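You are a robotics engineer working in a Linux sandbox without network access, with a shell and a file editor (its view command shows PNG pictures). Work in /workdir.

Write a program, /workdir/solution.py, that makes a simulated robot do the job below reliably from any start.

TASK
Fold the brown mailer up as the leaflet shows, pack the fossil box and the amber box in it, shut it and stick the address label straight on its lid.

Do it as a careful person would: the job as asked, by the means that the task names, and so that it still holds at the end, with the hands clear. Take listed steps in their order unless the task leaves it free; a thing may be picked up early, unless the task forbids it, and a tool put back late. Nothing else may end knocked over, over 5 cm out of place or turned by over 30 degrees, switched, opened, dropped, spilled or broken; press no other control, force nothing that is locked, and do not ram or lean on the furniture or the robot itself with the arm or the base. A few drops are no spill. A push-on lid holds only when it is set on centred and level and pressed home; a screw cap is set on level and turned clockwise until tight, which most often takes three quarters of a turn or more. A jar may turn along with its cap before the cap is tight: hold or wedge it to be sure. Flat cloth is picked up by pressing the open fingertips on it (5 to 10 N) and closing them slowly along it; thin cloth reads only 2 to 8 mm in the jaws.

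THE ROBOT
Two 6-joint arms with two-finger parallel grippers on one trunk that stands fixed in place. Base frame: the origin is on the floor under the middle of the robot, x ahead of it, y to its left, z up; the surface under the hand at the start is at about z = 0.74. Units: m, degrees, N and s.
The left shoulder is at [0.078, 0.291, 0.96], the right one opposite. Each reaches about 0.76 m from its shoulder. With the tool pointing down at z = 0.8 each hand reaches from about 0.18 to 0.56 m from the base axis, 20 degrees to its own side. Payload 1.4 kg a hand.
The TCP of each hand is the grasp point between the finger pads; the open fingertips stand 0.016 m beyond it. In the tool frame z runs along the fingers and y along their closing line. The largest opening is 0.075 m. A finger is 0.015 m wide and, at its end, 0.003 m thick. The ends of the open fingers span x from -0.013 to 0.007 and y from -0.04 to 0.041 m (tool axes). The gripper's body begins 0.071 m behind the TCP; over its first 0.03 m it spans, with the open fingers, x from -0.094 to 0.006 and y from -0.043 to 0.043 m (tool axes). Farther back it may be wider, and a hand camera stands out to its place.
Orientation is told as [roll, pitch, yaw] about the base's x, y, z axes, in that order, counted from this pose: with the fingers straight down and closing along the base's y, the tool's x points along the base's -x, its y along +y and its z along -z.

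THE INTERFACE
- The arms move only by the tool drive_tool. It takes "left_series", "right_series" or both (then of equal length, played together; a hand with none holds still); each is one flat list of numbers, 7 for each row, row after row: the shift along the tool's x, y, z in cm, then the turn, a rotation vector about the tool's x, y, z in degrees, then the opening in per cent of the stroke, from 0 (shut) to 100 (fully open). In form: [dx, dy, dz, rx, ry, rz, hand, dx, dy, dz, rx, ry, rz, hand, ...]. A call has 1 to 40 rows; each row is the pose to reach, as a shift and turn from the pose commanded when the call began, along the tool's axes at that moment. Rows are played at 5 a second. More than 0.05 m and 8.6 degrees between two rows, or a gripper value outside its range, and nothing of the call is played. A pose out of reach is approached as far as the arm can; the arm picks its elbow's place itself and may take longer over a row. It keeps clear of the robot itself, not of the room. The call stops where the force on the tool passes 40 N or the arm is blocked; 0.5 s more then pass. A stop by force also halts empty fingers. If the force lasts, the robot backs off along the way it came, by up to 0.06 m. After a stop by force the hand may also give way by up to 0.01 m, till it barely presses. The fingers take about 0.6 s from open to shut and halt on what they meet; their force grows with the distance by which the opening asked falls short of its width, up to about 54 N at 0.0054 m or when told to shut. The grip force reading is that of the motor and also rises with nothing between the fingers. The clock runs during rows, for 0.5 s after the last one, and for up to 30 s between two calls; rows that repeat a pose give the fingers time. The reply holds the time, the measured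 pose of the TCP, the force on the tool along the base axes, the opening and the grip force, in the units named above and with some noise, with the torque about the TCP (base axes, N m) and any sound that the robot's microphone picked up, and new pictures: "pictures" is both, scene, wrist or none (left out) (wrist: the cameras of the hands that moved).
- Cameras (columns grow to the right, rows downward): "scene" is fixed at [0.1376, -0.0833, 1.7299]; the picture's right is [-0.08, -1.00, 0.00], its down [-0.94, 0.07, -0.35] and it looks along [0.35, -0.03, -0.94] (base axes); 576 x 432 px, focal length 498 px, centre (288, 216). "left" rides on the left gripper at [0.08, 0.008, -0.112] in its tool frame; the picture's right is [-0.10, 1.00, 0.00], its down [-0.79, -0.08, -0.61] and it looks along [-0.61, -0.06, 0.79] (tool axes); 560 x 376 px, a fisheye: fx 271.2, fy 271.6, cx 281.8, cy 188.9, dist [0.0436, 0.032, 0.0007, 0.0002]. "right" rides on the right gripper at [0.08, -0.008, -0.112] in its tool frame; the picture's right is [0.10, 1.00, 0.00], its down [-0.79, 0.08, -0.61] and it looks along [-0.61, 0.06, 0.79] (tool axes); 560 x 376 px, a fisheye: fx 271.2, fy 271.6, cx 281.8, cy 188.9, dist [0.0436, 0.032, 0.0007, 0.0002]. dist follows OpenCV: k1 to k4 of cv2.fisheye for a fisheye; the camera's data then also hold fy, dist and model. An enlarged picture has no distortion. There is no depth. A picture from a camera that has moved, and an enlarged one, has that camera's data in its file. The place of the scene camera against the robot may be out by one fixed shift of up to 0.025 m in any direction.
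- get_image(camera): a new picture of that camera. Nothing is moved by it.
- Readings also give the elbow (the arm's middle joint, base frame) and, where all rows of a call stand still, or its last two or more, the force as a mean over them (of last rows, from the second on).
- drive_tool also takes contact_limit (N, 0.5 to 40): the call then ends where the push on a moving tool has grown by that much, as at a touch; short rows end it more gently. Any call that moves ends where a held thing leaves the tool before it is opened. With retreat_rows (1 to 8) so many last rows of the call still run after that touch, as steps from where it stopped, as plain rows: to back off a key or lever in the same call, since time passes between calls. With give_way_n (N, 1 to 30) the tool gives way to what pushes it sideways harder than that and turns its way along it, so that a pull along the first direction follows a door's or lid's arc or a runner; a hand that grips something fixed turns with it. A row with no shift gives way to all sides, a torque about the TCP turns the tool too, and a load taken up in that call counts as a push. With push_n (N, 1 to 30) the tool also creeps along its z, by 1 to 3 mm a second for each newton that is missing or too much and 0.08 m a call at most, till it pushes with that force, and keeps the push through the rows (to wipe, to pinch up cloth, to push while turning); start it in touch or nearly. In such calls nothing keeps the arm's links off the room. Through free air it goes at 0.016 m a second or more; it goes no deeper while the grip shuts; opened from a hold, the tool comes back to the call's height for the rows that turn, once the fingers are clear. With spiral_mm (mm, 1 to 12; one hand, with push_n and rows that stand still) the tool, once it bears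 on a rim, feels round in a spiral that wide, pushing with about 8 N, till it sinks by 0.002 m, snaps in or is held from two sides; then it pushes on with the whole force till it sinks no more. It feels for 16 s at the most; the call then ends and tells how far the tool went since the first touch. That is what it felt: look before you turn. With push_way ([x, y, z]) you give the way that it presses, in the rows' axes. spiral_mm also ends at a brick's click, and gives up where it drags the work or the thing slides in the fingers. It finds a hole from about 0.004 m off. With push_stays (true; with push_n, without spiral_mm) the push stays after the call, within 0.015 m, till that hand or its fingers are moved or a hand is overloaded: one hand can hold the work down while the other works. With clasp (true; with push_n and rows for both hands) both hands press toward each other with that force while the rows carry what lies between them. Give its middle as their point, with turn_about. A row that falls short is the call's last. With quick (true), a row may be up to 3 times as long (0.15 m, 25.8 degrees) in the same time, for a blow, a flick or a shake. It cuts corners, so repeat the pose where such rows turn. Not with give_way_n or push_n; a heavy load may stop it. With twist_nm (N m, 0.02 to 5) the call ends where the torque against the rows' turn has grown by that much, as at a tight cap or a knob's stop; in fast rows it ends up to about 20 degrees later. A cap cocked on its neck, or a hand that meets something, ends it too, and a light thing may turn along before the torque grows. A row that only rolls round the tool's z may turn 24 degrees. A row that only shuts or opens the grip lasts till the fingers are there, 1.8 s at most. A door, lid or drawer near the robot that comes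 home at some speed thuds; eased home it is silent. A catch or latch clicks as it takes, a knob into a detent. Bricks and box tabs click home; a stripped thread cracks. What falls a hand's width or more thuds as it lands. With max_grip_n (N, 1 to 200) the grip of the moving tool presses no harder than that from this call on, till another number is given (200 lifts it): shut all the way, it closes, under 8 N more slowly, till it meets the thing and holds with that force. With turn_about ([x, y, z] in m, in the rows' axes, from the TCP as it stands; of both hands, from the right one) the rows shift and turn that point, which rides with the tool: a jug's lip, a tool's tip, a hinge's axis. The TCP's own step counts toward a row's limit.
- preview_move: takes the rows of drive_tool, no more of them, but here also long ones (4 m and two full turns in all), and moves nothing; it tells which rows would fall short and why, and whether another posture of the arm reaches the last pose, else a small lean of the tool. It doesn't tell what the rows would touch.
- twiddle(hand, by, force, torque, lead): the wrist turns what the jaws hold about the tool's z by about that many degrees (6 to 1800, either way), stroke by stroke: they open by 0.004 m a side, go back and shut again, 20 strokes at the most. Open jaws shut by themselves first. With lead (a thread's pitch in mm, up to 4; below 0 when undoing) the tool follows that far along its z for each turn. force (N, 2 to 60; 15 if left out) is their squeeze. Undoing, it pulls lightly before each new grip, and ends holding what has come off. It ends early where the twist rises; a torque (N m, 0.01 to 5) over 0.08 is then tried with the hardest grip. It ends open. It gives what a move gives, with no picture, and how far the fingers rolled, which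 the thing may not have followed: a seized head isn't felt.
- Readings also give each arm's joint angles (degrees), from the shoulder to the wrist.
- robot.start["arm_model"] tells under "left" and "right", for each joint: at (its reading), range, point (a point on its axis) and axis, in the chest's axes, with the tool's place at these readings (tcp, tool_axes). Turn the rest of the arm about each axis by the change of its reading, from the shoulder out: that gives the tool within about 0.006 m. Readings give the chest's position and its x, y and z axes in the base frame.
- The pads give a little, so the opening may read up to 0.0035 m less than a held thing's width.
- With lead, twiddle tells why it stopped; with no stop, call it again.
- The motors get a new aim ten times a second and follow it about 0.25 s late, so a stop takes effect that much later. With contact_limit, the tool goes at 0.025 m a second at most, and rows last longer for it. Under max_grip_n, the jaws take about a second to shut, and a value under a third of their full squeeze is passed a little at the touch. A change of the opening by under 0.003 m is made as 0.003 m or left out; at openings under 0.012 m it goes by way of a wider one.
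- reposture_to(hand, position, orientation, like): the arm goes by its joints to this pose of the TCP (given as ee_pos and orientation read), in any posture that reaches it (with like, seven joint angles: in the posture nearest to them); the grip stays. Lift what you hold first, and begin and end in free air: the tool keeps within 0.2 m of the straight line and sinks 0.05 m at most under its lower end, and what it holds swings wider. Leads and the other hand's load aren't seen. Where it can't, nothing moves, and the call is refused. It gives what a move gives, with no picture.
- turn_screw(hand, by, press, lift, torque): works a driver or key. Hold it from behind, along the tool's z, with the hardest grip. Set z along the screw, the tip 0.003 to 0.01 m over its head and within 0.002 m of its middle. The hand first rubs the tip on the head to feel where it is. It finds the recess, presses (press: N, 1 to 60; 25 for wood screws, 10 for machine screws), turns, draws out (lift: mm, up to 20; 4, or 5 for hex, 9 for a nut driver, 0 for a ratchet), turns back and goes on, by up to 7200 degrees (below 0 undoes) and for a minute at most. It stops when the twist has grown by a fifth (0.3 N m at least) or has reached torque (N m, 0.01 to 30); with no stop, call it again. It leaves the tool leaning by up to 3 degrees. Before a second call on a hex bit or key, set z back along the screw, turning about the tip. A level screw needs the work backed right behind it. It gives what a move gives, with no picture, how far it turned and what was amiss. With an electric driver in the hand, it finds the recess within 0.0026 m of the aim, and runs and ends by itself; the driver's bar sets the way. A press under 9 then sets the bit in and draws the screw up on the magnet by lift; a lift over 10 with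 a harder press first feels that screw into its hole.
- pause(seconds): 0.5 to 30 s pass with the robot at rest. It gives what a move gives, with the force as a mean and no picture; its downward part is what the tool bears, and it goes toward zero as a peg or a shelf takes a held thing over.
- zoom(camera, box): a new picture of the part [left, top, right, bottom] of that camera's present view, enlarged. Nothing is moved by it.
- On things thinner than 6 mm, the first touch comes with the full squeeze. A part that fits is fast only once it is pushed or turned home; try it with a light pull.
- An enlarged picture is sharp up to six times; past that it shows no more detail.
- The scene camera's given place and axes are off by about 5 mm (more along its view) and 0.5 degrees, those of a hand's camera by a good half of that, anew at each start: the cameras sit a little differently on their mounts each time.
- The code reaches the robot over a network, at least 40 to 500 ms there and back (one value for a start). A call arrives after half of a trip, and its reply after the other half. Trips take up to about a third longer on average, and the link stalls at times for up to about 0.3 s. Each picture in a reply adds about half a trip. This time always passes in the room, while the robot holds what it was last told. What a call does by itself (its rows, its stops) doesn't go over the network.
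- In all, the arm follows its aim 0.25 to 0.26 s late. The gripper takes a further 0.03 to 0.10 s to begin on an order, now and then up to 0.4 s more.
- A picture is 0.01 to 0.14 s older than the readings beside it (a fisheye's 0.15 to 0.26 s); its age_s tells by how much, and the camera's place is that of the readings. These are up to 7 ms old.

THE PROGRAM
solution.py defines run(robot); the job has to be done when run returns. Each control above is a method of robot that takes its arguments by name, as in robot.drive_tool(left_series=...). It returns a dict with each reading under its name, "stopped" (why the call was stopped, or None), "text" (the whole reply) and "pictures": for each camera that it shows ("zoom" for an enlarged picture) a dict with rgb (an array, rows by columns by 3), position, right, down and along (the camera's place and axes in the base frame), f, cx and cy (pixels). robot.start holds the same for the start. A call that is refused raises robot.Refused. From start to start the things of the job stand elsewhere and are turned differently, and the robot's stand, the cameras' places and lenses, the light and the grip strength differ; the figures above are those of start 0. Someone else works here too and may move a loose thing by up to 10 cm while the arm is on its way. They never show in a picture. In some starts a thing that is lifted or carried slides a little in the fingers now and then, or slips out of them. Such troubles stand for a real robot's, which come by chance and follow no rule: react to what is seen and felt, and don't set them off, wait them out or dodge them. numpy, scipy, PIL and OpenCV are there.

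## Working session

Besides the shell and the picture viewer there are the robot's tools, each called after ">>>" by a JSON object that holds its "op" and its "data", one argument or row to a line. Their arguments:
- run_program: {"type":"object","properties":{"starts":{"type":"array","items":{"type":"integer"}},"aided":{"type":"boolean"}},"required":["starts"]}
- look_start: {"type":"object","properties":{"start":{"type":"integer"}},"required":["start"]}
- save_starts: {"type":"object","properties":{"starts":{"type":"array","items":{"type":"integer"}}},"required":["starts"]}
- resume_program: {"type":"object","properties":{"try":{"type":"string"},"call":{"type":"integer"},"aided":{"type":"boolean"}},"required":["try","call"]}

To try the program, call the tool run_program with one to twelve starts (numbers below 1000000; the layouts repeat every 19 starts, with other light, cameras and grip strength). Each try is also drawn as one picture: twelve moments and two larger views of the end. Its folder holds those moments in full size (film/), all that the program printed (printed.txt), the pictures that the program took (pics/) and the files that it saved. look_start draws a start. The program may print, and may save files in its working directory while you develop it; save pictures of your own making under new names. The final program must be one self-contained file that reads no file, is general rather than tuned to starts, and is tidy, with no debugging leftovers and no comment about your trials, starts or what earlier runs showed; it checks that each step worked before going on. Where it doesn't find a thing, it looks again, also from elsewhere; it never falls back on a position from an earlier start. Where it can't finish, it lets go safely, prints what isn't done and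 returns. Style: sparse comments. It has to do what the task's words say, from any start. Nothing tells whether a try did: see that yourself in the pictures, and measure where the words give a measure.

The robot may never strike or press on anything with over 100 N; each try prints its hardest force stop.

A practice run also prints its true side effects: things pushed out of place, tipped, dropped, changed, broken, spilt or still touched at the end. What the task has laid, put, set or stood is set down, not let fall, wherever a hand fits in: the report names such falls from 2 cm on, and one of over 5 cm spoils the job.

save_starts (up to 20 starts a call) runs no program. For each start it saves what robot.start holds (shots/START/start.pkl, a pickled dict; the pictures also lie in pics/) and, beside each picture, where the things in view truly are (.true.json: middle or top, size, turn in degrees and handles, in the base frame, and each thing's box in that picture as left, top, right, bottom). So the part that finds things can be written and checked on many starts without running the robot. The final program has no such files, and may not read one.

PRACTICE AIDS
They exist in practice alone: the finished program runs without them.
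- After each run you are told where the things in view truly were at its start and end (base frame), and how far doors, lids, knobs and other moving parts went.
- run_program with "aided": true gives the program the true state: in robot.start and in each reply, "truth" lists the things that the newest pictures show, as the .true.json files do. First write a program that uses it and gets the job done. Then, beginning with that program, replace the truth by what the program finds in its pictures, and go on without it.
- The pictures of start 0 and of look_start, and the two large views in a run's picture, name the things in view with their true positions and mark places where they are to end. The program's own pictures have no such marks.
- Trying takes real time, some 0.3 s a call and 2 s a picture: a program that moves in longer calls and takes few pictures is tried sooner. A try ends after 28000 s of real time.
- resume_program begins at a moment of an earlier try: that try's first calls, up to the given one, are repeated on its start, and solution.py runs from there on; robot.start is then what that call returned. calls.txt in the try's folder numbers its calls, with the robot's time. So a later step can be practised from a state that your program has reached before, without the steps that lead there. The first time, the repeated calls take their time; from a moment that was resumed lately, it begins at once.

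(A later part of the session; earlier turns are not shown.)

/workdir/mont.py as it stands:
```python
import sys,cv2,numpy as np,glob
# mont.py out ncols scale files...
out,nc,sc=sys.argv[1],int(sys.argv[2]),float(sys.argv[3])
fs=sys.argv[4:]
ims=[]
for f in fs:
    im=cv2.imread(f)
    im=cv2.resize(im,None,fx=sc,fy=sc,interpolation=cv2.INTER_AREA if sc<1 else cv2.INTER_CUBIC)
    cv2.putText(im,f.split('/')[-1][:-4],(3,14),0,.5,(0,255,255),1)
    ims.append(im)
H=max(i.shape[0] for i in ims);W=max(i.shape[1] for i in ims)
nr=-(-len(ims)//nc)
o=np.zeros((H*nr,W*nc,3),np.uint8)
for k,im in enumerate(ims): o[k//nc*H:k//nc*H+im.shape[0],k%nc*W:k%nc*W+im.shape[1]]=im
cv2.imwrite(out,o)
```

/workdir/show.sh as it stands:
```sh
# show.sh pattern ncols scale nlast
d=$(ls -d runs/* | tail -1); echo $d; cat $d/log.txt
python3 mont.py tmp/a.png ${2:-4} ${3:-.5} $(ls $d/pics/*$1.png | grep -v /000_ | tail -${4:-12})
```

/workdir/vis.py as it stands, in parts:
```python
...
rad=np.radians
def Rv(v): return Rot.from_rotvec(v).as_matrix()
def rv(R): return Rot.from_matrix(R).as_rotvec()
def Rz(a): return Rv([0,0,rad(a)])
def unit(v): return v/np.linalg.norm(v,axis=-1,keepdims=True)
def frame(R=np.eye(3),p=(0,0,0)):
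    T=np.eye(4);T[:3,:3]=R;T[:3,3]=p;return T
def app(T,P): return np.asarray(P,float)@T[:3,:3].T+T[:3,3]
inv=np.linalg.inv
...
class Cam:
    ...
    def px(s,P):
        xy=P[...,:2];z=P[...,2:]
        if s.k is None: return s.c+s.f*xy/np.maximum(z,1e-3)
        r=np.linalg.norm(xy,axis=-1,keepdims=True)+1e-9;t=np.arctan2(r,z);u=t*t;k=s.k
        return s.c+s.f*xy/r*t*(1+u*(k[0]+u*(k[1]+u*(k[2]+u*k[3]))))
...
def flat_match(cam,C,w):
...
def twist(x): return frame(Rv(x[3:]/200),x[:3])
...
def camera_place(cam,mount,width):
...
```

View /workdir/tmp/a.png

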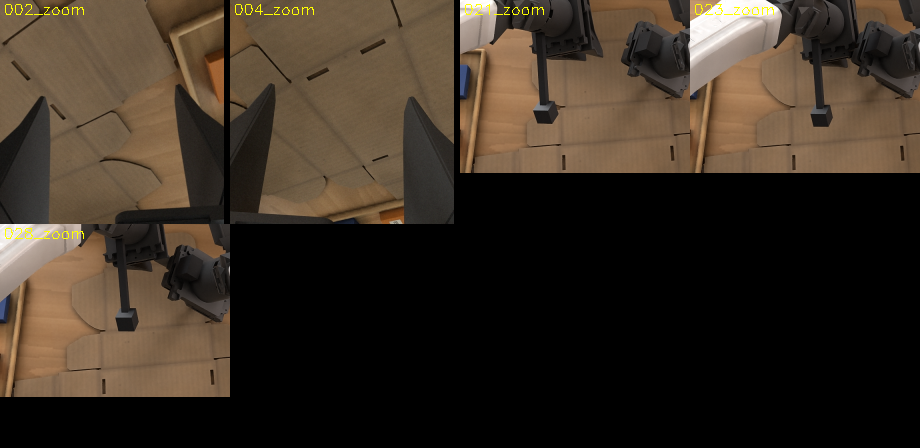

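```bash
cd /workdir && python3 tmp/cal3.py
```

```text
009_start15 off+mt mad [1.81 2.12 1.01 0.3  0.39 0.41] M [-1.66 -1.74 -0.5 ]
009_start15 off+mt+base mad [0.91 1.85 0.81 0.34 0.35 0.33] M [-0.12 -0.06 -0.06]
009_start15 off+mt+flex mad [1.46 1.76 0.78 0.38 0.34 0.35] M [-1.86 -1.12 -0.41]
009_start15 off+mt+bl mad [1.43 1.89 1.25 0.27 0.4  0.35] M [-1.61 -1.72 -0.52]
009_start15 off+mt+dir mad [1.14 1.4  1.05 0.32 0.3  0.3 ] M [-1.59 -1.47 -0.47]
009_start15 off+mt+e mad [1.34 1.49 0.79 0.33 0.29 0.3 ] M [-1.71 -1.47 -0.45]
009_start15 off+mt+gain mad [1.29 1.27 0.83 0.31 0.37 0.29] M [-1.6  -0.28 -0.41]
009_start15 off+mt+flex+dir+bl mad [0.76 1.52 0.75 0.31 0.27 0.3 ] M [-1.75 -1.03 -0.44]
009_start15 off+mt+flex+dir+bl+base mad [0.63 1.02 0.63 0.3  0.22 0.2 ] M [-0.11 -0.06 -0.07]
009_start15 off+mt+flex+dir+bl+gain mad [0.68 1.02 0.76 0.28 0.29 0.23] M [-1.64 -0.29 -0.44]
     off[-0.8  -1.71  1.61 -1.79 -2.12  1.94] mt[-0.07  0.42  1.39  0.31 -0.26 -0.14] flex[ 0.    0.09  0.09  0.18 -0.09  0.02] dir[-0.17 -0.02 -0.03  0.12 -0.12 -0.06] bl[ 0.   -0.43  0.4   0.05  0.12  0.33] gain[ 0.77 -0.35 -0.71 -1.07 -0.19  0.12]
     off[-2.24  1.35 -2.07  2.69 -1.95  2.4 ] mt[-2.32  1.35  1.55  0.09 -0.62  0.08] flex[ 0.    0.04  0.26  0.46 -0.02 -0.  ] dir[-0.28 -0.07 -0.14 -0.18 -0.14 -0.14] bl[ 0.    0.34 -0.52  0.1   0.02 -0.01] gain[-1.47 -0.59  0.33  0.66  0.03  0.21]
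009_start18 off+mt mad [1.61 1.61 1.33 0.39 0.37 0.33] M [-3.44 -0.64 -0.07]
009_start18 off+mt+base mad [1.2  1.59 0.83 0.36 0.31 0.34] M [-0.19 -0.05 -0.03]
009_start18 off+mt+flex mad [1.12 1.66 1.05 0.37 0.31 0.36] M [-2.49 -0.51 -0.07]
009_start18 off+mt+bl mad [1.19 1.6  1.35 0.33 0.33 0.31] M [-3.38 -0.68  0.09]
009_start18 off+mt+dir mad [1.43 1.24 1.27 0.37 0.35 0.18] M [-3.16 -0.6  -0.06]
009_start18 off+mt+e mad [1.31 1.32 1.47 0.39 0.32 0.19] M [-3.22 -0.66 -0.03]
009_start18 off+mt+gain mad [0.85 1.49 1.24 0.34 0.34 0.39] M [-1.59 -0.44 -0.19]
009_start18 off+mt+flex+dir+bl mad [0.97 1.25 1.12 0.35 0.32 0.18] M [-2.44 -0.47  0.02]
009_start18 off+mt+flex+dir+bl+base mad [0.71 0.72 1.   0.24 0.31 0.21] M [-0.17 -0.04 -0.01]
009_start18 off+mt+flex+dir+bl+gain mad [0.69 0.99 0.96 0.25 0.32 0.17] M [-1.49 -0.38 -0.08]
     off[-0.39  1.19 -0.31  0.75  0.57  0.77] mt[-5.18 -0.61  0.55 -0.17 -0.2  -0.03] flex[ 0.   -0.01 -0.11  1.46  0.25  0.  ] dir[-0.19 -0.03 -0.01 -0.01 -0.12 -0.09] bl[ 0.    0.3  -0.08 -0.   -0.01  0.08] gain[-1.04  0.27  0.5   1.21  0.02  0.09]
     off[ 0.55  1.91 -2.15  2.56  3.45 -1.62] mt[-1.11  0.04 -1.32 -0.49  0.26 -0.08] flex[ 0.    0.01 -0.02  0.63 -0.52 -0.08] dir[-0.16  0.02  0.05  0.01 -0.06 -0.09] bl[ 0.    0.48 -0.54  0.45  0.06 -1.57] gain[-1.77 -1.07  0.07  0.18 -0.24 -0.06]
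009_start3/ off+mt mad [1.49 1.76 0.83 0.3  0.35 0.23] M [-2.24 -0.38 -0.09]
009_start3/ off+mt+base mad [1.06 1.71 0.59 0.32 0.28 0.22] M [-0.12  0.01 -0.02]
009_start3/ off+mt+flex mad [1.05 1.24 0.9  0.35 0.18 0.25] M [-1.5  -0.09 -0.04]
009_start3/ off+mt+bl mad [1.18 1.91 0.73 0.33 0.29 0.25] M [-2.2  -0.43 -0.07]
009_start3/ off+mt+dir mad [0.85 0.78 0.75 0.22 0.35 0.21] M [-2.2  -0.4  -0.06]
009_start3/ off+mt+e mad [0.86 0.79 0.73 0.23 0.36 0.23] M [-2.23 -0.38 -0.07]
009_start3/ off+mt+gain mad [1.14 1.47 0.83 0.26 0.25 0.23] M [-1.14 -0.04 -0.12]
009_start3/ off+mt+flex+dir+bl mad [0.57 0.79 0.79 0.3  0.18 0.16] M [-1.53 -0.05  0.03]
009_start3/ off+mt+flex+dir+bl+base mad [0.77 0.81 0.5  0.25 0.16 0.16] M [-0.11  0.   -0.01]
009_start3/ off+mt+flex+dir+bl+gain mad [0.52 0.79 0.73 0.3  0.23 0.21] M [-1.27 -0.03 -0.04]
     off[-0.42  0.02  0.35 -0.3   0.37  2.02] mt[-7.38  1.58  3.8   0.24 -0.15 -0.26] flex[ 0.    0.01  0.13  0.55 -0.06  0.01] dir[-0.17 -0.1  -0.04 -0.02 -0.13 -0.05] bl[0.   0.   0.09 0.06 0.18 0.17] gain[-0.64 -0.27 -0.02  0.31  0.46 -0.08]
     off[-0.95  0.46  1.11  1.25 -0.24  0.97] mt[-3.62  1.81 -0.25 -0.21 -0.31 -0.04] flex[ 0.    0.15 -0.57  1.27 -0.15 -0.01] dir[-0.2  -0.1  -0.11  0.01 -0.02 -0.15] bl[ 0.    0.11  0.28  0.19  0.21 -0.3 ] gain[-0.72 -1.17 -0.01  0.56  0.54  0.19]
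```

```bash
cd /workdir && cat > core.py <<'E'
import pickle
np.set_printoptions(precision=1,suppress=True,linewidth=200)
norm=np.linalg.norm
UP=np.array([0,0,1.])
R0=np.diag([-1.,1,-1])
def Rx(a): return Rv([rad(a),0,0])
def Ry(a): return Rv([0,rad(a),0])
def ori(yaw,pitch=0,roll=0): return Rz(yaw)@Rx(roll)@Ry(-pitch)@R0
JI=[0,1,3,4,5,6]
STIFF=np.array([80,80,80,10,10,10.])
FLEX=rad([.06,.05,.07,.5,.3,.2]);PLAY=rad([-.19,-.05,-.05,0,-.1,-.1]);QMID=np.array([0,.7,1.5,.7,1.57,0])
class Kin:
    def __init__(s,m):
        chest=np.array([0,0,960.])
        s.at=rad(m['at'])[JI]; s.lim=rad(m['range'])[JI]
        s.pt=np.array(m['point'])[JI]*1000+chest; s.ax=unit(np.array(m['axis'])[JI])
        U,_,V=np.linalg.svd(np.array(m['tool_axes']).T); s.T=frame(U@V,np.array(m['tcp'])*1000+chest)
    def fk(s,q):
        R=np.eye(3);t=np.zeros(3);P=[];A=[]
        for pt,ax,Ri in zip(s.pt,s.ax,Rv(s.ax*(q-s.at)[:,None])):
            P.append(R@pt+t);A.append(R@ax);t=t+R@(pt-Ri@pt);R=R@Ri
        return frame(R,t)@s.T,np.array(P),np.array(A)
    def ik(s,T,q):
        q=q.copy()
        for it in range(60):
            T0,P,A=s.fk(q);J=np.vstack([np.cross(A,T0[:3,3]-P).T,A.T*200])
            e=np.r_[T[:3,3]-T0[:3,3],rv(T[:3,:3]@T0[:3,:3].T)*200]
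            if np.abs(e).max()<.01:break
            d=np.linalg.solve(J.T@J+10*np.eye(6),J.T@e); q+=d*min(1,.4/np.abs(d).max());q[2]=max(q[2],.3)
        return q,norm(e)<.5 and np.minimum(q-s.lim[:,0],s.lim[:,1]-q).min()>.02 and q[2]>rad(32)
    def loads(s,q,p,F):
        T,P,A=s.fk(q);g=np.zeros(6)
        for m,c,k in((1.2,(P[1]+P[2])/2,2),(1,(P[2]+P[3])/2,3),(.45,P[3]*.3+P[4]*.7,4),(.4,P[5],5),(.7,app(T,[-40,0,-90]),6)):
            g[:k]-=np.cross(A[:k],c-P[:k])[:,2]*m*.0098
        return g,np.cross(A,p-P)@F/1000
def tipoff(g,side): return np.array([-2,side*g/2,16.])
class P:
    def __init__(s,p,R,g=0,side=0,F=(0,0,0)): s.p=np.array(p,float);s.R=R;s.g=g;s.side=side;s.F=np.array(F,float)
    def T(s): return frame(s.R,s.p-s.R@tipoff(s.g,s.side))
    def moved(s,M): return P(app(M,s.p),M[:3,:3]@s.R,s.g,s.side,M[:3,:3]@s.F)
    def on(s,side): return P(app(s.T(),tipoff(s.g,side)),s.R,s.g,side,s.F)
    def to(s,o,t): return P(s.p+(o.p-s.p)*t,s.R@Rv(rv(s.R.T@o.R)*t),s.g+(o.g-s.g)*t,o.side,s.F+(o.F-s.F)*t)
    def but(s,d=0,**k): return P(**{**vars(s),'p':s.p+d,**k})
ARM_SIGMA=np.r_[rad([1.8]*6),rad([.8]*6),FLEX*.7,rad([.2,.15,.15,.25,.2,.2]),[.7]*3,[1.]*3]
class Arm:
    def __init__(s,h,r,x):
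        s.h=h;s.K=Kin(r['arm_model'][h]);s.x=x;s.dir=np.zeros(6);s.goal=P([0,0,0],R0);s.read(r)
        s.cmd=s.Tr;s.qt=s.q;s.q_look=s.q;s.here();s.lag=np.tile(rad([.28,.85,.65,.55,.45,.45]),(2,1))
        s.mount=inv(s.Tr)@Cam(r['pictures'][h]).T;s.mount[:3,3]=[80,8 if h=='left' else -8,-112]
    def read(s,r):
        h=s.h;s.Tr=frame(Rot.from_euler('xyz',r[h+'_orientation'],degrees=True).as_matrix()@R0,np.array(r[h+'_ee_pos'])*1000)
        s.w=r[h+'_gripper_width']*1000;s.q=s.K.ik(s.Tr,rad(r[h+'_joint angles'])[JI])[0];s.F=np.array(r[h+'_force'])
    def slip(s,q):
        g,t=s.K.loads(q,s.goal.p,s.goal.F);B=np.hstack([np.diag(v) for v in(np.ones(6),q-QMID,g-t,np.ones(6))])
        return B@s.x[:24]+FLEX*(g-t)+PLAY*s.dir,B,t
    def pose(s): return s.K.fk(s.q+s.slip(s.q)[0])
    def here(s):
        T=s.pose()[0];w=s.goal;g=w.g if w.p.any() else min(s.w,75);s.qt=s.q+s.slip(s.q)[0]
        s.goal=P(app(T,tipoff(g,w.side)),T[:3,:3],g,w.side,w.F)
    def camera(s):
        T,Pt,A=s.pose();tip=frame(p=[0,0,16]);C=T@tip@twist(s.x[24:])@inv(tip)@s.mount;R=T[:3,:3]
        return C,np.c_[screws(A,Pt,C)@s.slip(s.q)[1],shifts(R.T,C),screws(R.T,app(T,[0,0,16]),C)/200]
    def aim(s,w):
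        q,ok=s.K.ik(w.T(),s.qt);s.dir=np.clip(s.dir+(q-s.qt)/rad(.1),-1,1);s.qt=q;s.goal=w
        d,_,t=s.slip(q-s.slip(q)[0]);s.qd=q-d
        return s.K.fk(s.qd+s.dir*np.where(s.dir>0,*s.lag)+t/STIFF)[0],ok
def screws(A,Pt,C): return np.vstack([(np.cross(A,C[:3,3]-Pt)@C[:3,:3]).T,(A@C[:3,:3]).T*200])
def shifts(A,C): return np.vstack([(A@C[:3,:3]).T,np.zeros((3,len(A)))])
def fit_prior(cam,C0,S,ws):
    x=ws[0];W0=inv(S)
    for w in ws[1]:
        m=flat_match(cam,twist(x)@C0,w)
        if m is None or len(m[0])<12: return None
        Pt,uv,N,n=m;Pc=app(C0,Pt);res=lambda x:((cam.px(app(twist(x),Pc))-uv)*N).sum(1)
        for it in range(3):
            r=res(x);J=np.array([(res(x+e*.01)-r)/.01 for e in np.eye(6)]).T
            sg=max(.4,w/5);W=1/(1+(r/sg)**2)**2/(3*sg)**2
            H=J.T@(J*W[:,None]);x=x-np.linalg.solve(H+W0,J.T@(W*r)+W0@x)
    return (abs(r)<.8).sum()-x@W0@x/2,x,H,n
class B:
    def __init__(s,robot):
        s.r=robot; s.last=robot.start; s.log=open('log.txt','w')
        s.x=np.zeros(69);s.P=np.diag(np.r_[1,1,rad(.5),[12]*3,[1.7]*3,ARM_SIGMA,ARM_SIGMA]**2)
        s.A={h:Arm(h,s.last,s.x[k:k+30]) for h,k in(('left',9),('right',39))}
        s.sc=Cam(s.last['pictures']['scene']); s.T={}; s.truth(s.last); s.locate()
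    def locate(s): m=s.T['brown mailer']; s.x[:3]=m['centre'][0]*1000,m['centre'][1]*1000,rad(m['yaw']+90)
    @property
    def M(s): return frame(Rv(UP*s.x[2]),[*s.x[:2],740])
    def p(s,*a): print(*a,file=s.log,flush=True)
    def truth(s,r):
        t=r.get('truth',[]); t=t['things'] if isinstance(t,dict) else t
        s.now={x['name']:x for x in t}; s.T.update(s.now)
    def angles(s):
        m=s.now.get('brown mailer',{})
        s.p('   t',s.last['clock'],m.get('centre'),m.get('yaw'),m.get('tilt'),{k[13:]:x['now'] for k,x in s.now.items() if abs(x.get('now',0))>.5})
    def zoom(s,Pt=(0,0,30),w=200):
        u=s.sc.px(app(inv(s.sc.T)@s.M,Pt)); u=np.clip(u,[w/2,w*3/8],[576-w/2,432-w*3/8])
        r=s.r.zoom(camera='scene',box=[float(u[0]-w/2),float(u[1]-w*3/8),float(u[0]+w/2),float(u[1]+w*3/8)]); s.truth(r); s.angles(); return r
    def pic(s,c):
        r=s.r.get_image(camera=c); s.truth(r); s.angles(); return r
    def tip(s,h): a=s.A[h]; return app(inv(s.M)@a.pose()[0],tipoff(a.w,a.goal.side))
    def tips(s,h):
        a=s.A[h];c=Cam(s.r.zoom(camera=h,box=[175,70,390,285])['pictures']['zoom'])
        a.mount[:3,3],e,sc=camera_place(c,a.mount,a.w);s.p('mount',h,a.mount[:3,3],round(e,2),sc)
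    def look(s,h,quiet=False):
        a=s.A[h];k=9+30*(h=='right');r=s.r.get_image(camera=h);s.truth(r);c=Cam(r['pictures'][h]);old=s.tip(h)
        C,Ja=a.camera();J=np.zeros((6,69));J[:,k:k+30]=-Ja;J[:,:2]=shifts(np.eye(3)[:2],C);J[:,2:3]=screws(UP[None],s.M[:3,3],C)
        S=J@s.P@J.T+np.eye(6)*.1;C0=inv(C)@s.M;e,V=np.linalg.eigh(S);wide=e[-1]>25
        starts=[np.zeros(6)]+[V[:,i]*e[i]**.5*sg for i in(-1,-2,-3) for sg in(-1.3,1.3) if e[i]>25]
        F=[f for f in[fit_prior(c,C0,S,(x,(25,18,12,8,5,3,2,2) if wide else(10,6,4,3,2,2))) for x in starts] if f]
        if not F: s.p('look failed',h);return
        sc,x,H,n=max(F,key=lambda f:f[0]);G=s.P@J.T@inv(S);s.x+=G@x;s.P-=G@(S-inv(H+inv(S)))@G.T;a.here()
        if not quiet:s.p('look',h,round(sc),n,'moved',s.tip(h)-old,'M',s.x[:2],np.degrees(s.x[2:3]))
    def go(s,step=30,hold=0,left=None,right=None,tag='',free=False,quiet=False,**kw):
        T={h:[w.moved(s.M) for w in(t if isinstance(t,list) else [t])] for h,t in(('left',left),('right',right)) if t is not None}
        rows={h:[] for h in T}; cur={h:s.A[h].goal for h in T};q0={h:s.A[h].qt for h in T};K=len(next(iter(T.values())))
        for k in range(K):
            n=1
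            for h in T:
                w=T[h][k];c=cur[h]=cur[h].on(w.side)
                n=max(n,norm(w.p-c.p)/step,np.degrees(norm(rv(c.R.T@w.R)))/5.5,norm(w.F-c.F)/2.5,norm(w.T()[:3,3]-c.T()[:3,3])/32)
            n=int(np.ceil(n));ts=np.r_[1:n,[n-.35,n-.1] if k==K-1 and step>10 else [],n]/n
            for h in T: rows[h]+=[cur[h].to(T[h][k],t) for t in ts]; cur[h]=T[h][k]
        for h in T:
            rows[h]+=rows[h][-1:]*hold;A=s.A[h];k=27+30*(h=='right')
            d=np.exp(-norm(A.K.ik(rows[h][-1].T(),A.qt)[0]-A.qt)/.3)
            s.x[k:k+6]*=d;s.P[k:k+6]*=d;s.P[:,k:k+6]*=d;s.P[k:k+6,k:k+6]+=np.diag(ARM_SIGMA[18:24]**2)*(1-d*d)
        for i in range(0,len(rows[h]),40):
            a={}
            for h in T:
                A=s.A[h];C=inv(A.cmd);L=a[h+'_series']=[]
                for w in rows[h][i:i+40]:
                    A.cmd,ok=A.aim(w);D=C@A.cmd
                    if not ok:raise RuntimeError(('IK',h,tag,w.moved(inv(s.M)).p,np.degrees(A.qt)))
                    L+=[float(x) for x in(*D[:3,3]/10,*np.degrees(rv(D[:3,:3])),np.clip(w.g/.75,0,100))]
            s.last=s.r.drive_tool(**a,**kw)
            for A in s.A.values():A.read(s.last)
            ex=[l for l in s.last['text'].split('\n') if not l.startswith(('left_','right_','clock','chest','left joints','right joints','truth','stops so far'))]
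            if ex: s.p('   TEXT',str(ex)[:300])
            if s.last['stopped'] or 'out of reach' in s.last['text']: raise RuntimeError(str(ex))
        for h in T:
            A=s.A[h];Mi=inv(s.M);w=A.goal.moved(Mi)
            if free:
                for i,sg in enumerate((1,-1)):A.lag[i]+=np.where(A.dir==sg,(A.qd-A.q)*sg*free,0)
            if not quiet:s.p(tag,h[0],'t',s.last['clock'],'want',w.p,'err',s.tip(h)-w.p,'rot',np.degrees(Mi[:3,:3]@rv(A.pose()[0][:3,:3]@A.goal.R.T)),'F',Mi[:3,:3]@A.F,'w',round(A.w,1))
        if 'pictures' in kw: s.truth(s.last); s.angles()
        return s.last
E
cat > exp.py <<'E'
def start(robot,quiet=True):
    b=B(robot)
    for i,(X,Y,Z,yaw,pitch,roll) in enumerate([(0,130,100,-40,5,0),(90,150,60,-10,15,-20),(-20,110,50,-80,35,0),(20,190,40,0,0,-10),(60,110,70,-60,0,15)]):
        b.go(left=P([X,Y,Z],ori(yaw,pitch,roll),75),right=P([X,-Y,Z],ori(-yaw,pitch,-roll),75),free=.5,quiet=quiet)
        for h in b.A:
            if i==0:b.tips(h)
            b.look(h,quiet)
    return b
def hold(b,h,p,R,F=20):
    b.go(**{h:P([*p,40],R,0)},quiet=True);b.go(**{h:P([*p,3],R,0)},step=8,quiet=True);b.go(**{h:P([*p,3],R,0,F=[0,0,-F])})
class Flap:
    def __init__(s,b,h,O,d,L,R,side,g=25): s.b,s.h,s.O,s.d,s.L,s.R,s.side,s.g=b,h,np.array([*O,0.]),np.array([*d,0.]),L,R,side,g
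    def at(s,r,a,N=0,T=0,R=None):
        u=s.d*np.cos(rad(a))+[0,0,np.sin(rad(a))];t=-s.d*np.sin(rad(a))+[0,0,np.cos(rad(a))]
        return P(s.O+u*r,s.R if R is None else R,s.g,s.side,F=-N*u+T*t)
    def go(s,w,**k): return s.b.go(**{s.h:w},**k)
    def catch(s,N=7,look=True):
        b=s.b;W=lambda r,z,F=(0,0,0):P(s.O+s.d*r+[0,0,z],s.R,s.g,s.side,F)
        s.go([W(s.L+4,60),W(s.L+4,25)],quiet=True);s.go(W(s.L+4,12),step=4,free=1)
        if look:b.look(s.h)
        s.go(W(s.L+4,0),step=3);s.go(W(s.L+4,0,[0,0,-3]));z=b.tip(s.h)[2]
        for k in(.5,1):s.go(W(s.L,z,-s.d*N*k+[0,0,-3]),step=2)
        s.O=b.tip(s.h)-s.d*s.L
E
cat > tmp/run.py <<'E'
def run(robot):
    b=start(robot,False)
    hold(b,'right',(140,-55),ori(70,40))
    f=Flap(b,'left',(175,74.7),(0,1),47.5,ori(0,12,-15),1);f.catch(8)
    Z=lambda:b.zoom((120,60,30),160)
    f.go([f.at(47.5,a,8 if a<40 else 5,2) for a in(5,10,20,30,40,52)],step=4);Z()
    f.go([f.at(41,65,2,2),f.at(37,85,1,2)]+[f.at(37,a,0,3) for a in(100,120,140,160,170)],step=5);Z()
    robot.pause(seconds=3)
    f.go([f.at(37,a) for a in(160,140,120,100,80,60)]+[f.at(70,70),f.at(70,130)],step=8);Z()
    f.side=0;f.g=0;f.R=ori(0,20,0)
    f.go([f.at(70,130),f.at(37,125)]+[f.at(37,a,0,-2) for a in(100,80,60)],step=6);Z()
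    f.go([f.at(37,a) for a in(80,100,120)],step=6);Z()
    f.go([f.at(37,a,0,-3) for a in(100,80,60,40,20,8)],step=6);Z();robot.pause(seconds=3)
    f.go([f.at(37,a) for a in(20,40,60,80,100,120)],step=6);Z()
E
cat > mk.sh <<'E'
cat vis.py core.py exp.py tmp/run.py > solution.py
E
bash mk.sh
```

```text
(no output)
```

>>> {"op": "run_program", "data": {
  "starts": [15],
  "aided": true
}}

```text
start 15: the program crashed; ended at 20 s after 15 calls; force stops 0; side effects: none; picture: runs/019_start15/film.png
truly, at the start (base frame, m): brown mailer middle [0.359, -0.015, 0.741], turned -81.0 degrees; fossil box middle [0.484, 0.263, 0.753], turned -87.0 degrees; brown mailer inside top [0.363, -0.015, 0.743], turned -81.0 degrees; amber box middle [0.388, 0.258, 0.753], turned -87.0 degrees; address label middle [0.444, -0.408, 0.815], turned -64.0 degrees; brown mailer right front ear middle [0.295, -0.133, 0.741], turned to -0.0 degrees (shut 90.0, open 0.0); brown mailer left inner wall middle [0.33, 0.163, 0.741], turned to 0.0 degrees (shut 90.0, open 0.0); brown mailer right outer wall middle [0.378, -0.129, 0.741], turned to -0.0 degrees (shut 90.0, open 0.0); brown mailer left wall top middle [0.335, 0.131, 0.741], turned to 0.0 degrees (shut 90.0, open 0.0); brown mailer right wall top middle [0.383, -0.162, 0.741], turned to 0.0 degrees (shut 90.0, open 0.0); brown mailer left outer wall middle [0.341, 0.099, 0.741], turned to -0.0 degrees (shut 90.0, open 0.0); brown mailer front wall middle [0.277, -0.028, 0.741], turned to 0.0 degrees (shut 90.0, open 0.0); brown mailer right inner wall middle [0.388, -0.194, 0.741], turned to 0.0 degrees (shut 90.0, open 0.0); swap tray middle [0.436, 0.26, 0.746], turned -87.0 degrees; brown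 mailer left back ear middle [0.423, 0.103, 0.741], turned to 0.0 degrees (shut 90.0, open 0.0); brown mailer right back ear middle [0.457, -0.107, 0.741], turned to 0.0 degrees (shut 90.0, open 0.0)
truly, at the end (base frame, m): brown mailer middle [0.359, -0.015, 0.741], turned -81.0 degrees; fossil box middle [0.484, 0.263, 0.753], turned -87.0 degrees; brown mailer inside top [0.363, -0.015, 0.743], turned -81.0 degrees; amber box middle [0.388, 0.258, 0.753], turned -87.0 degrees; address label middle [0.444, -0.408, 0.815], turned -64.0 degrees; brown mailer right back ear middle [0.457, -0.107, 0.741], turned to 0.0 degrees (shut 90.0, open 0.0); brown mailer left back ear middle [0.423, 0.103, 0.741], turned to 0.0 degrees (shut 90.0, open 0.0); brown mailer left outer wall middle [0.341, 0.099, 0.741], turned to -0.0 degrees (shut 90.0, open 0.0); brown mailer right outer wall middle [0.378, -0.129, 0.741], turned to -0.0 degrees (shut 90.0, open 0.0); brown mailer left wall top middle [0.335, 0.131, 0.741], turned to 0.0 degrees (shut 90.0, open 0.0); brown mailer right wall top middle [0.383, -0.162, 0.741], turned to 0.0 degrees (shut 90.0, open 0.0); brown mailer left inner wall middle [0.33, 0.163, 0.741], turned to 0.0 degrees (shut 90.0, open 0.0); brown mailer right inner wall middle [0.388, -0.194, 0.741], turned to 0.0 degrees (shut 90.0, open 0.0); brown mailer right lid wing middle [0.538, -0.084, 0.741], turned to 0.0 degrees (shut 90.0, open 0.0); brown mailer left lid wing middle [0.508, 0.106, 0.741], turned to 0.0 degrees (shut 90.0, open 0.0); brown mailer left front ear middle [0.261, 0.076, 0.741], turned to -0.0 degrees (shut 90.0, open 0.0)
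truly, parts that move: brown mailer right front ear turns from 90 (shut) to 0 (open) degrees: -0 at the start, -0 to -0 on the way, -0 at the end; brown mailer left inner wall turns from 90 (shut) to 0 (open) degrees: 0 at the start, 0 to 0 on the way, 0 at the end; brown mailer right outer wall turns from 90 (shut) to 0 (open) degrees: -0 at the start, -0 to -0 on the way, -0 at the end; brown mailer left wall top turns from 90 (shut) to 0 (open) degrees: 0 at the start, 0 to 0 on the way, 0 at the end; brown mailer right wall top turns from 90 (shut) to 0 (open) degrees: 0 at the start, 0 to 0 on the way, 0 at the end; brown mailer left outer wall turns from 90 (shut) to 0 (open) degrees: -0 at the start, -0 to -0 on the way, -0 at the end; brown mailer front wall turns from 90 (shut) to 0 (open) degrees: 0 at the start, 0 to 0 on the way, 0 at the end; brown mailer right inner wall turns from 90 (shut) to 0 (open) degrees: 0 at the start, 0 to 0 on the way, 0 at the end
Traceback (most recent call last):
  File "solution.py", line 324, in run
    b=start(robot,False)
  File "solution.py", line 303, in start
    b.go(left=P([X,Y,Z],ori(yaw,pitch,roll),75),right=P([X,-Y,Z],ori(-yaw,pitch,-roll),75),free=.5,quiet=quiet)
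    ~~~~^^^^^^^^^^^^^^^^^^^^^^^^^^^^^^^^^^^^^^^^^^^^^^^^^^^^^^^^^^^^^^^^^^^^^^^^^^^^^^^^^^^^^^^^^^^^^^^^^^^^^^^
  File "solution.py", line 292, in go
    if s.last['stopped'] or 'out of reach' in s.last['text']: raise RuntimeError(str(ex))
                                                              ^^^^^^^^^^^^^^^^^^^^^^^^^^^
RuntimeError: ['left hand out of reach, approached as far as the arm can: row 10 (row 10: the arm would meet the other arm; short by 0.005 m and 3.0 degrees)', 'right hand out of reach, approached as far as the arm can: row 10 (row 10: the arm would meet the other arm; short by 0.007 m and 4.0 degrees)']
```

```bash
cd /workdir && bash show.sh zoom 4 .4 7
```

```text
runs/019_start15
 l t 2.9 want [  0. 130. 100.] err [-1.7  1.5 -1. ] rot [0.5 0.2 0.3] F [-0.4 -0.3  0.7] w 75.0
 r t 2.9 want [   0. -130.  100.] err [-0.5 -0.1 -1.7] rot [ 0.  -0.  -0.1] F [-0.2  0.2  0.7] w 75.0
mount left [  76.4    8.3 -110.2] 0.0 0.45138243
look left 121 362 moved [-1.2 -2.6  2. ] M [359.1 -15. ] [8.8]
mount right [  74.    -7.7 -106.6] 0.29 0.43118626
look right 168 368 moved [-4.9 -7.9  0.9] M [359.  -15.1] [8.9]
 l t 7.2 want [ 90. 150.  60.] err [-0.2  1.1 -2.5] rot [ 0.  -0.  -0.1] F [0.6 0.1 0.8] w 75.0
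 r t 7.2 want [  90. -150.   60.] err [-0.4  1.4 -0.1] rot [-0.2  0.2 -0. ] F [-1.3 -0.2 -0.4] w 75.0
look left 61 261 moved [ 1.  -0.7  1.1] M [358.9 -15.1] [9.]
look right 135 257 moved [1.2 3.2 1.6] M [358.6 -15. ] [8.7]
 l t 11.5 want [-20. 110.  50.] err [0.5 0.5 0.8] rot [ 0.  -0.2 -0.2] F [0.4 0.5 0.8] w 75.0
 r t 11.5 want [ -20. -110.   50.] err [0.8 0.6 0.3] rot [-0.  -0.1  0. ] F [ 1.1 -0.1 -0.4] w 75.0
look left 52 178 moved [-0.4  1.1 -0.6] M [358.5 -15. ] [8.7]
look right 42 175 moved [ 0.1 -0.5 -1. ] M [358.6 -15. ] [8.7]
 l t 16.3 want [ 20. 190.  40.] err [ 1.  -1.1 -0.3] rot [ 0.1  0.1 -0. ] F [ 0.5 -1.   0.1] w 75.0
 r t 16.3 want [  20. -190.   40.] err [ 0.3 -0.7 -0.4] rot [-0.2  0.1 -0. ] F [-1.   0.5 -0.6] w 75.0
look left 86 268 moved [1.4 0.1 0.6] M [358.5 -15. ] [8.8]
look right 95 262 moved [2.  0.7 0.2] M [358.5 -15. ] [8.7]
   TEXT ['left hand out of reach, approached as far as the arm can: row 10 (row 10: the arm would meet the other arm; short by 0.005 m and 3.0 degrees)', 'right hand out of reach, approached as far as the arm can: row 10 (row 10: the arm would meet the other arm; short by 0.007 m and 4.0 degrees)']
```

View /workdir/tmp/a.png

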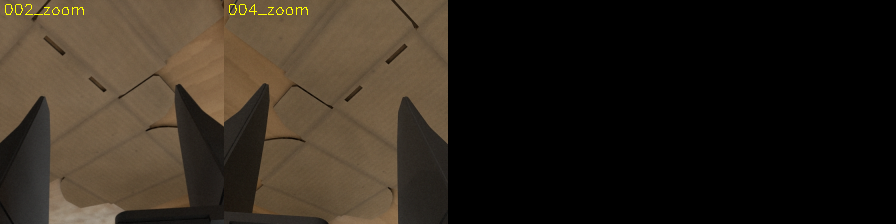

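```bash
cd /workdir && ls && cat mk.sh show.sh && wc -l *.py tmp/run.py
```

```text
core.py
exp.py
kin.py
last.sh
lib0.py
lib1.py
lib2.py
lib3.py
mk.sh
mont.py
pics
runs
shots
show.sh
solution.py
start0
tmp
vis.py
cat vis.py core.py exp.py tmp/run.py > solution.py
# show.sh pattern ncols scale nlast
d=$(ls -d runs/* | tail -1); echo $d; cat $d/log.txt
python3 mont.py tmp/a.png ${2:-4} ${3:-.5} $(ls $d/pics/*$1.png | grep -v /000_ | tail -${4:-12})
  147 core.py
   23 exp.py
   34 kin.py
   30 lib0.py
   94 lib1.py
   94 lib2.py
  106 lib3.py
   15 mont.py
  336 solution.py
  152 vis.py
   14 tmp/run.py
 1045 total
```

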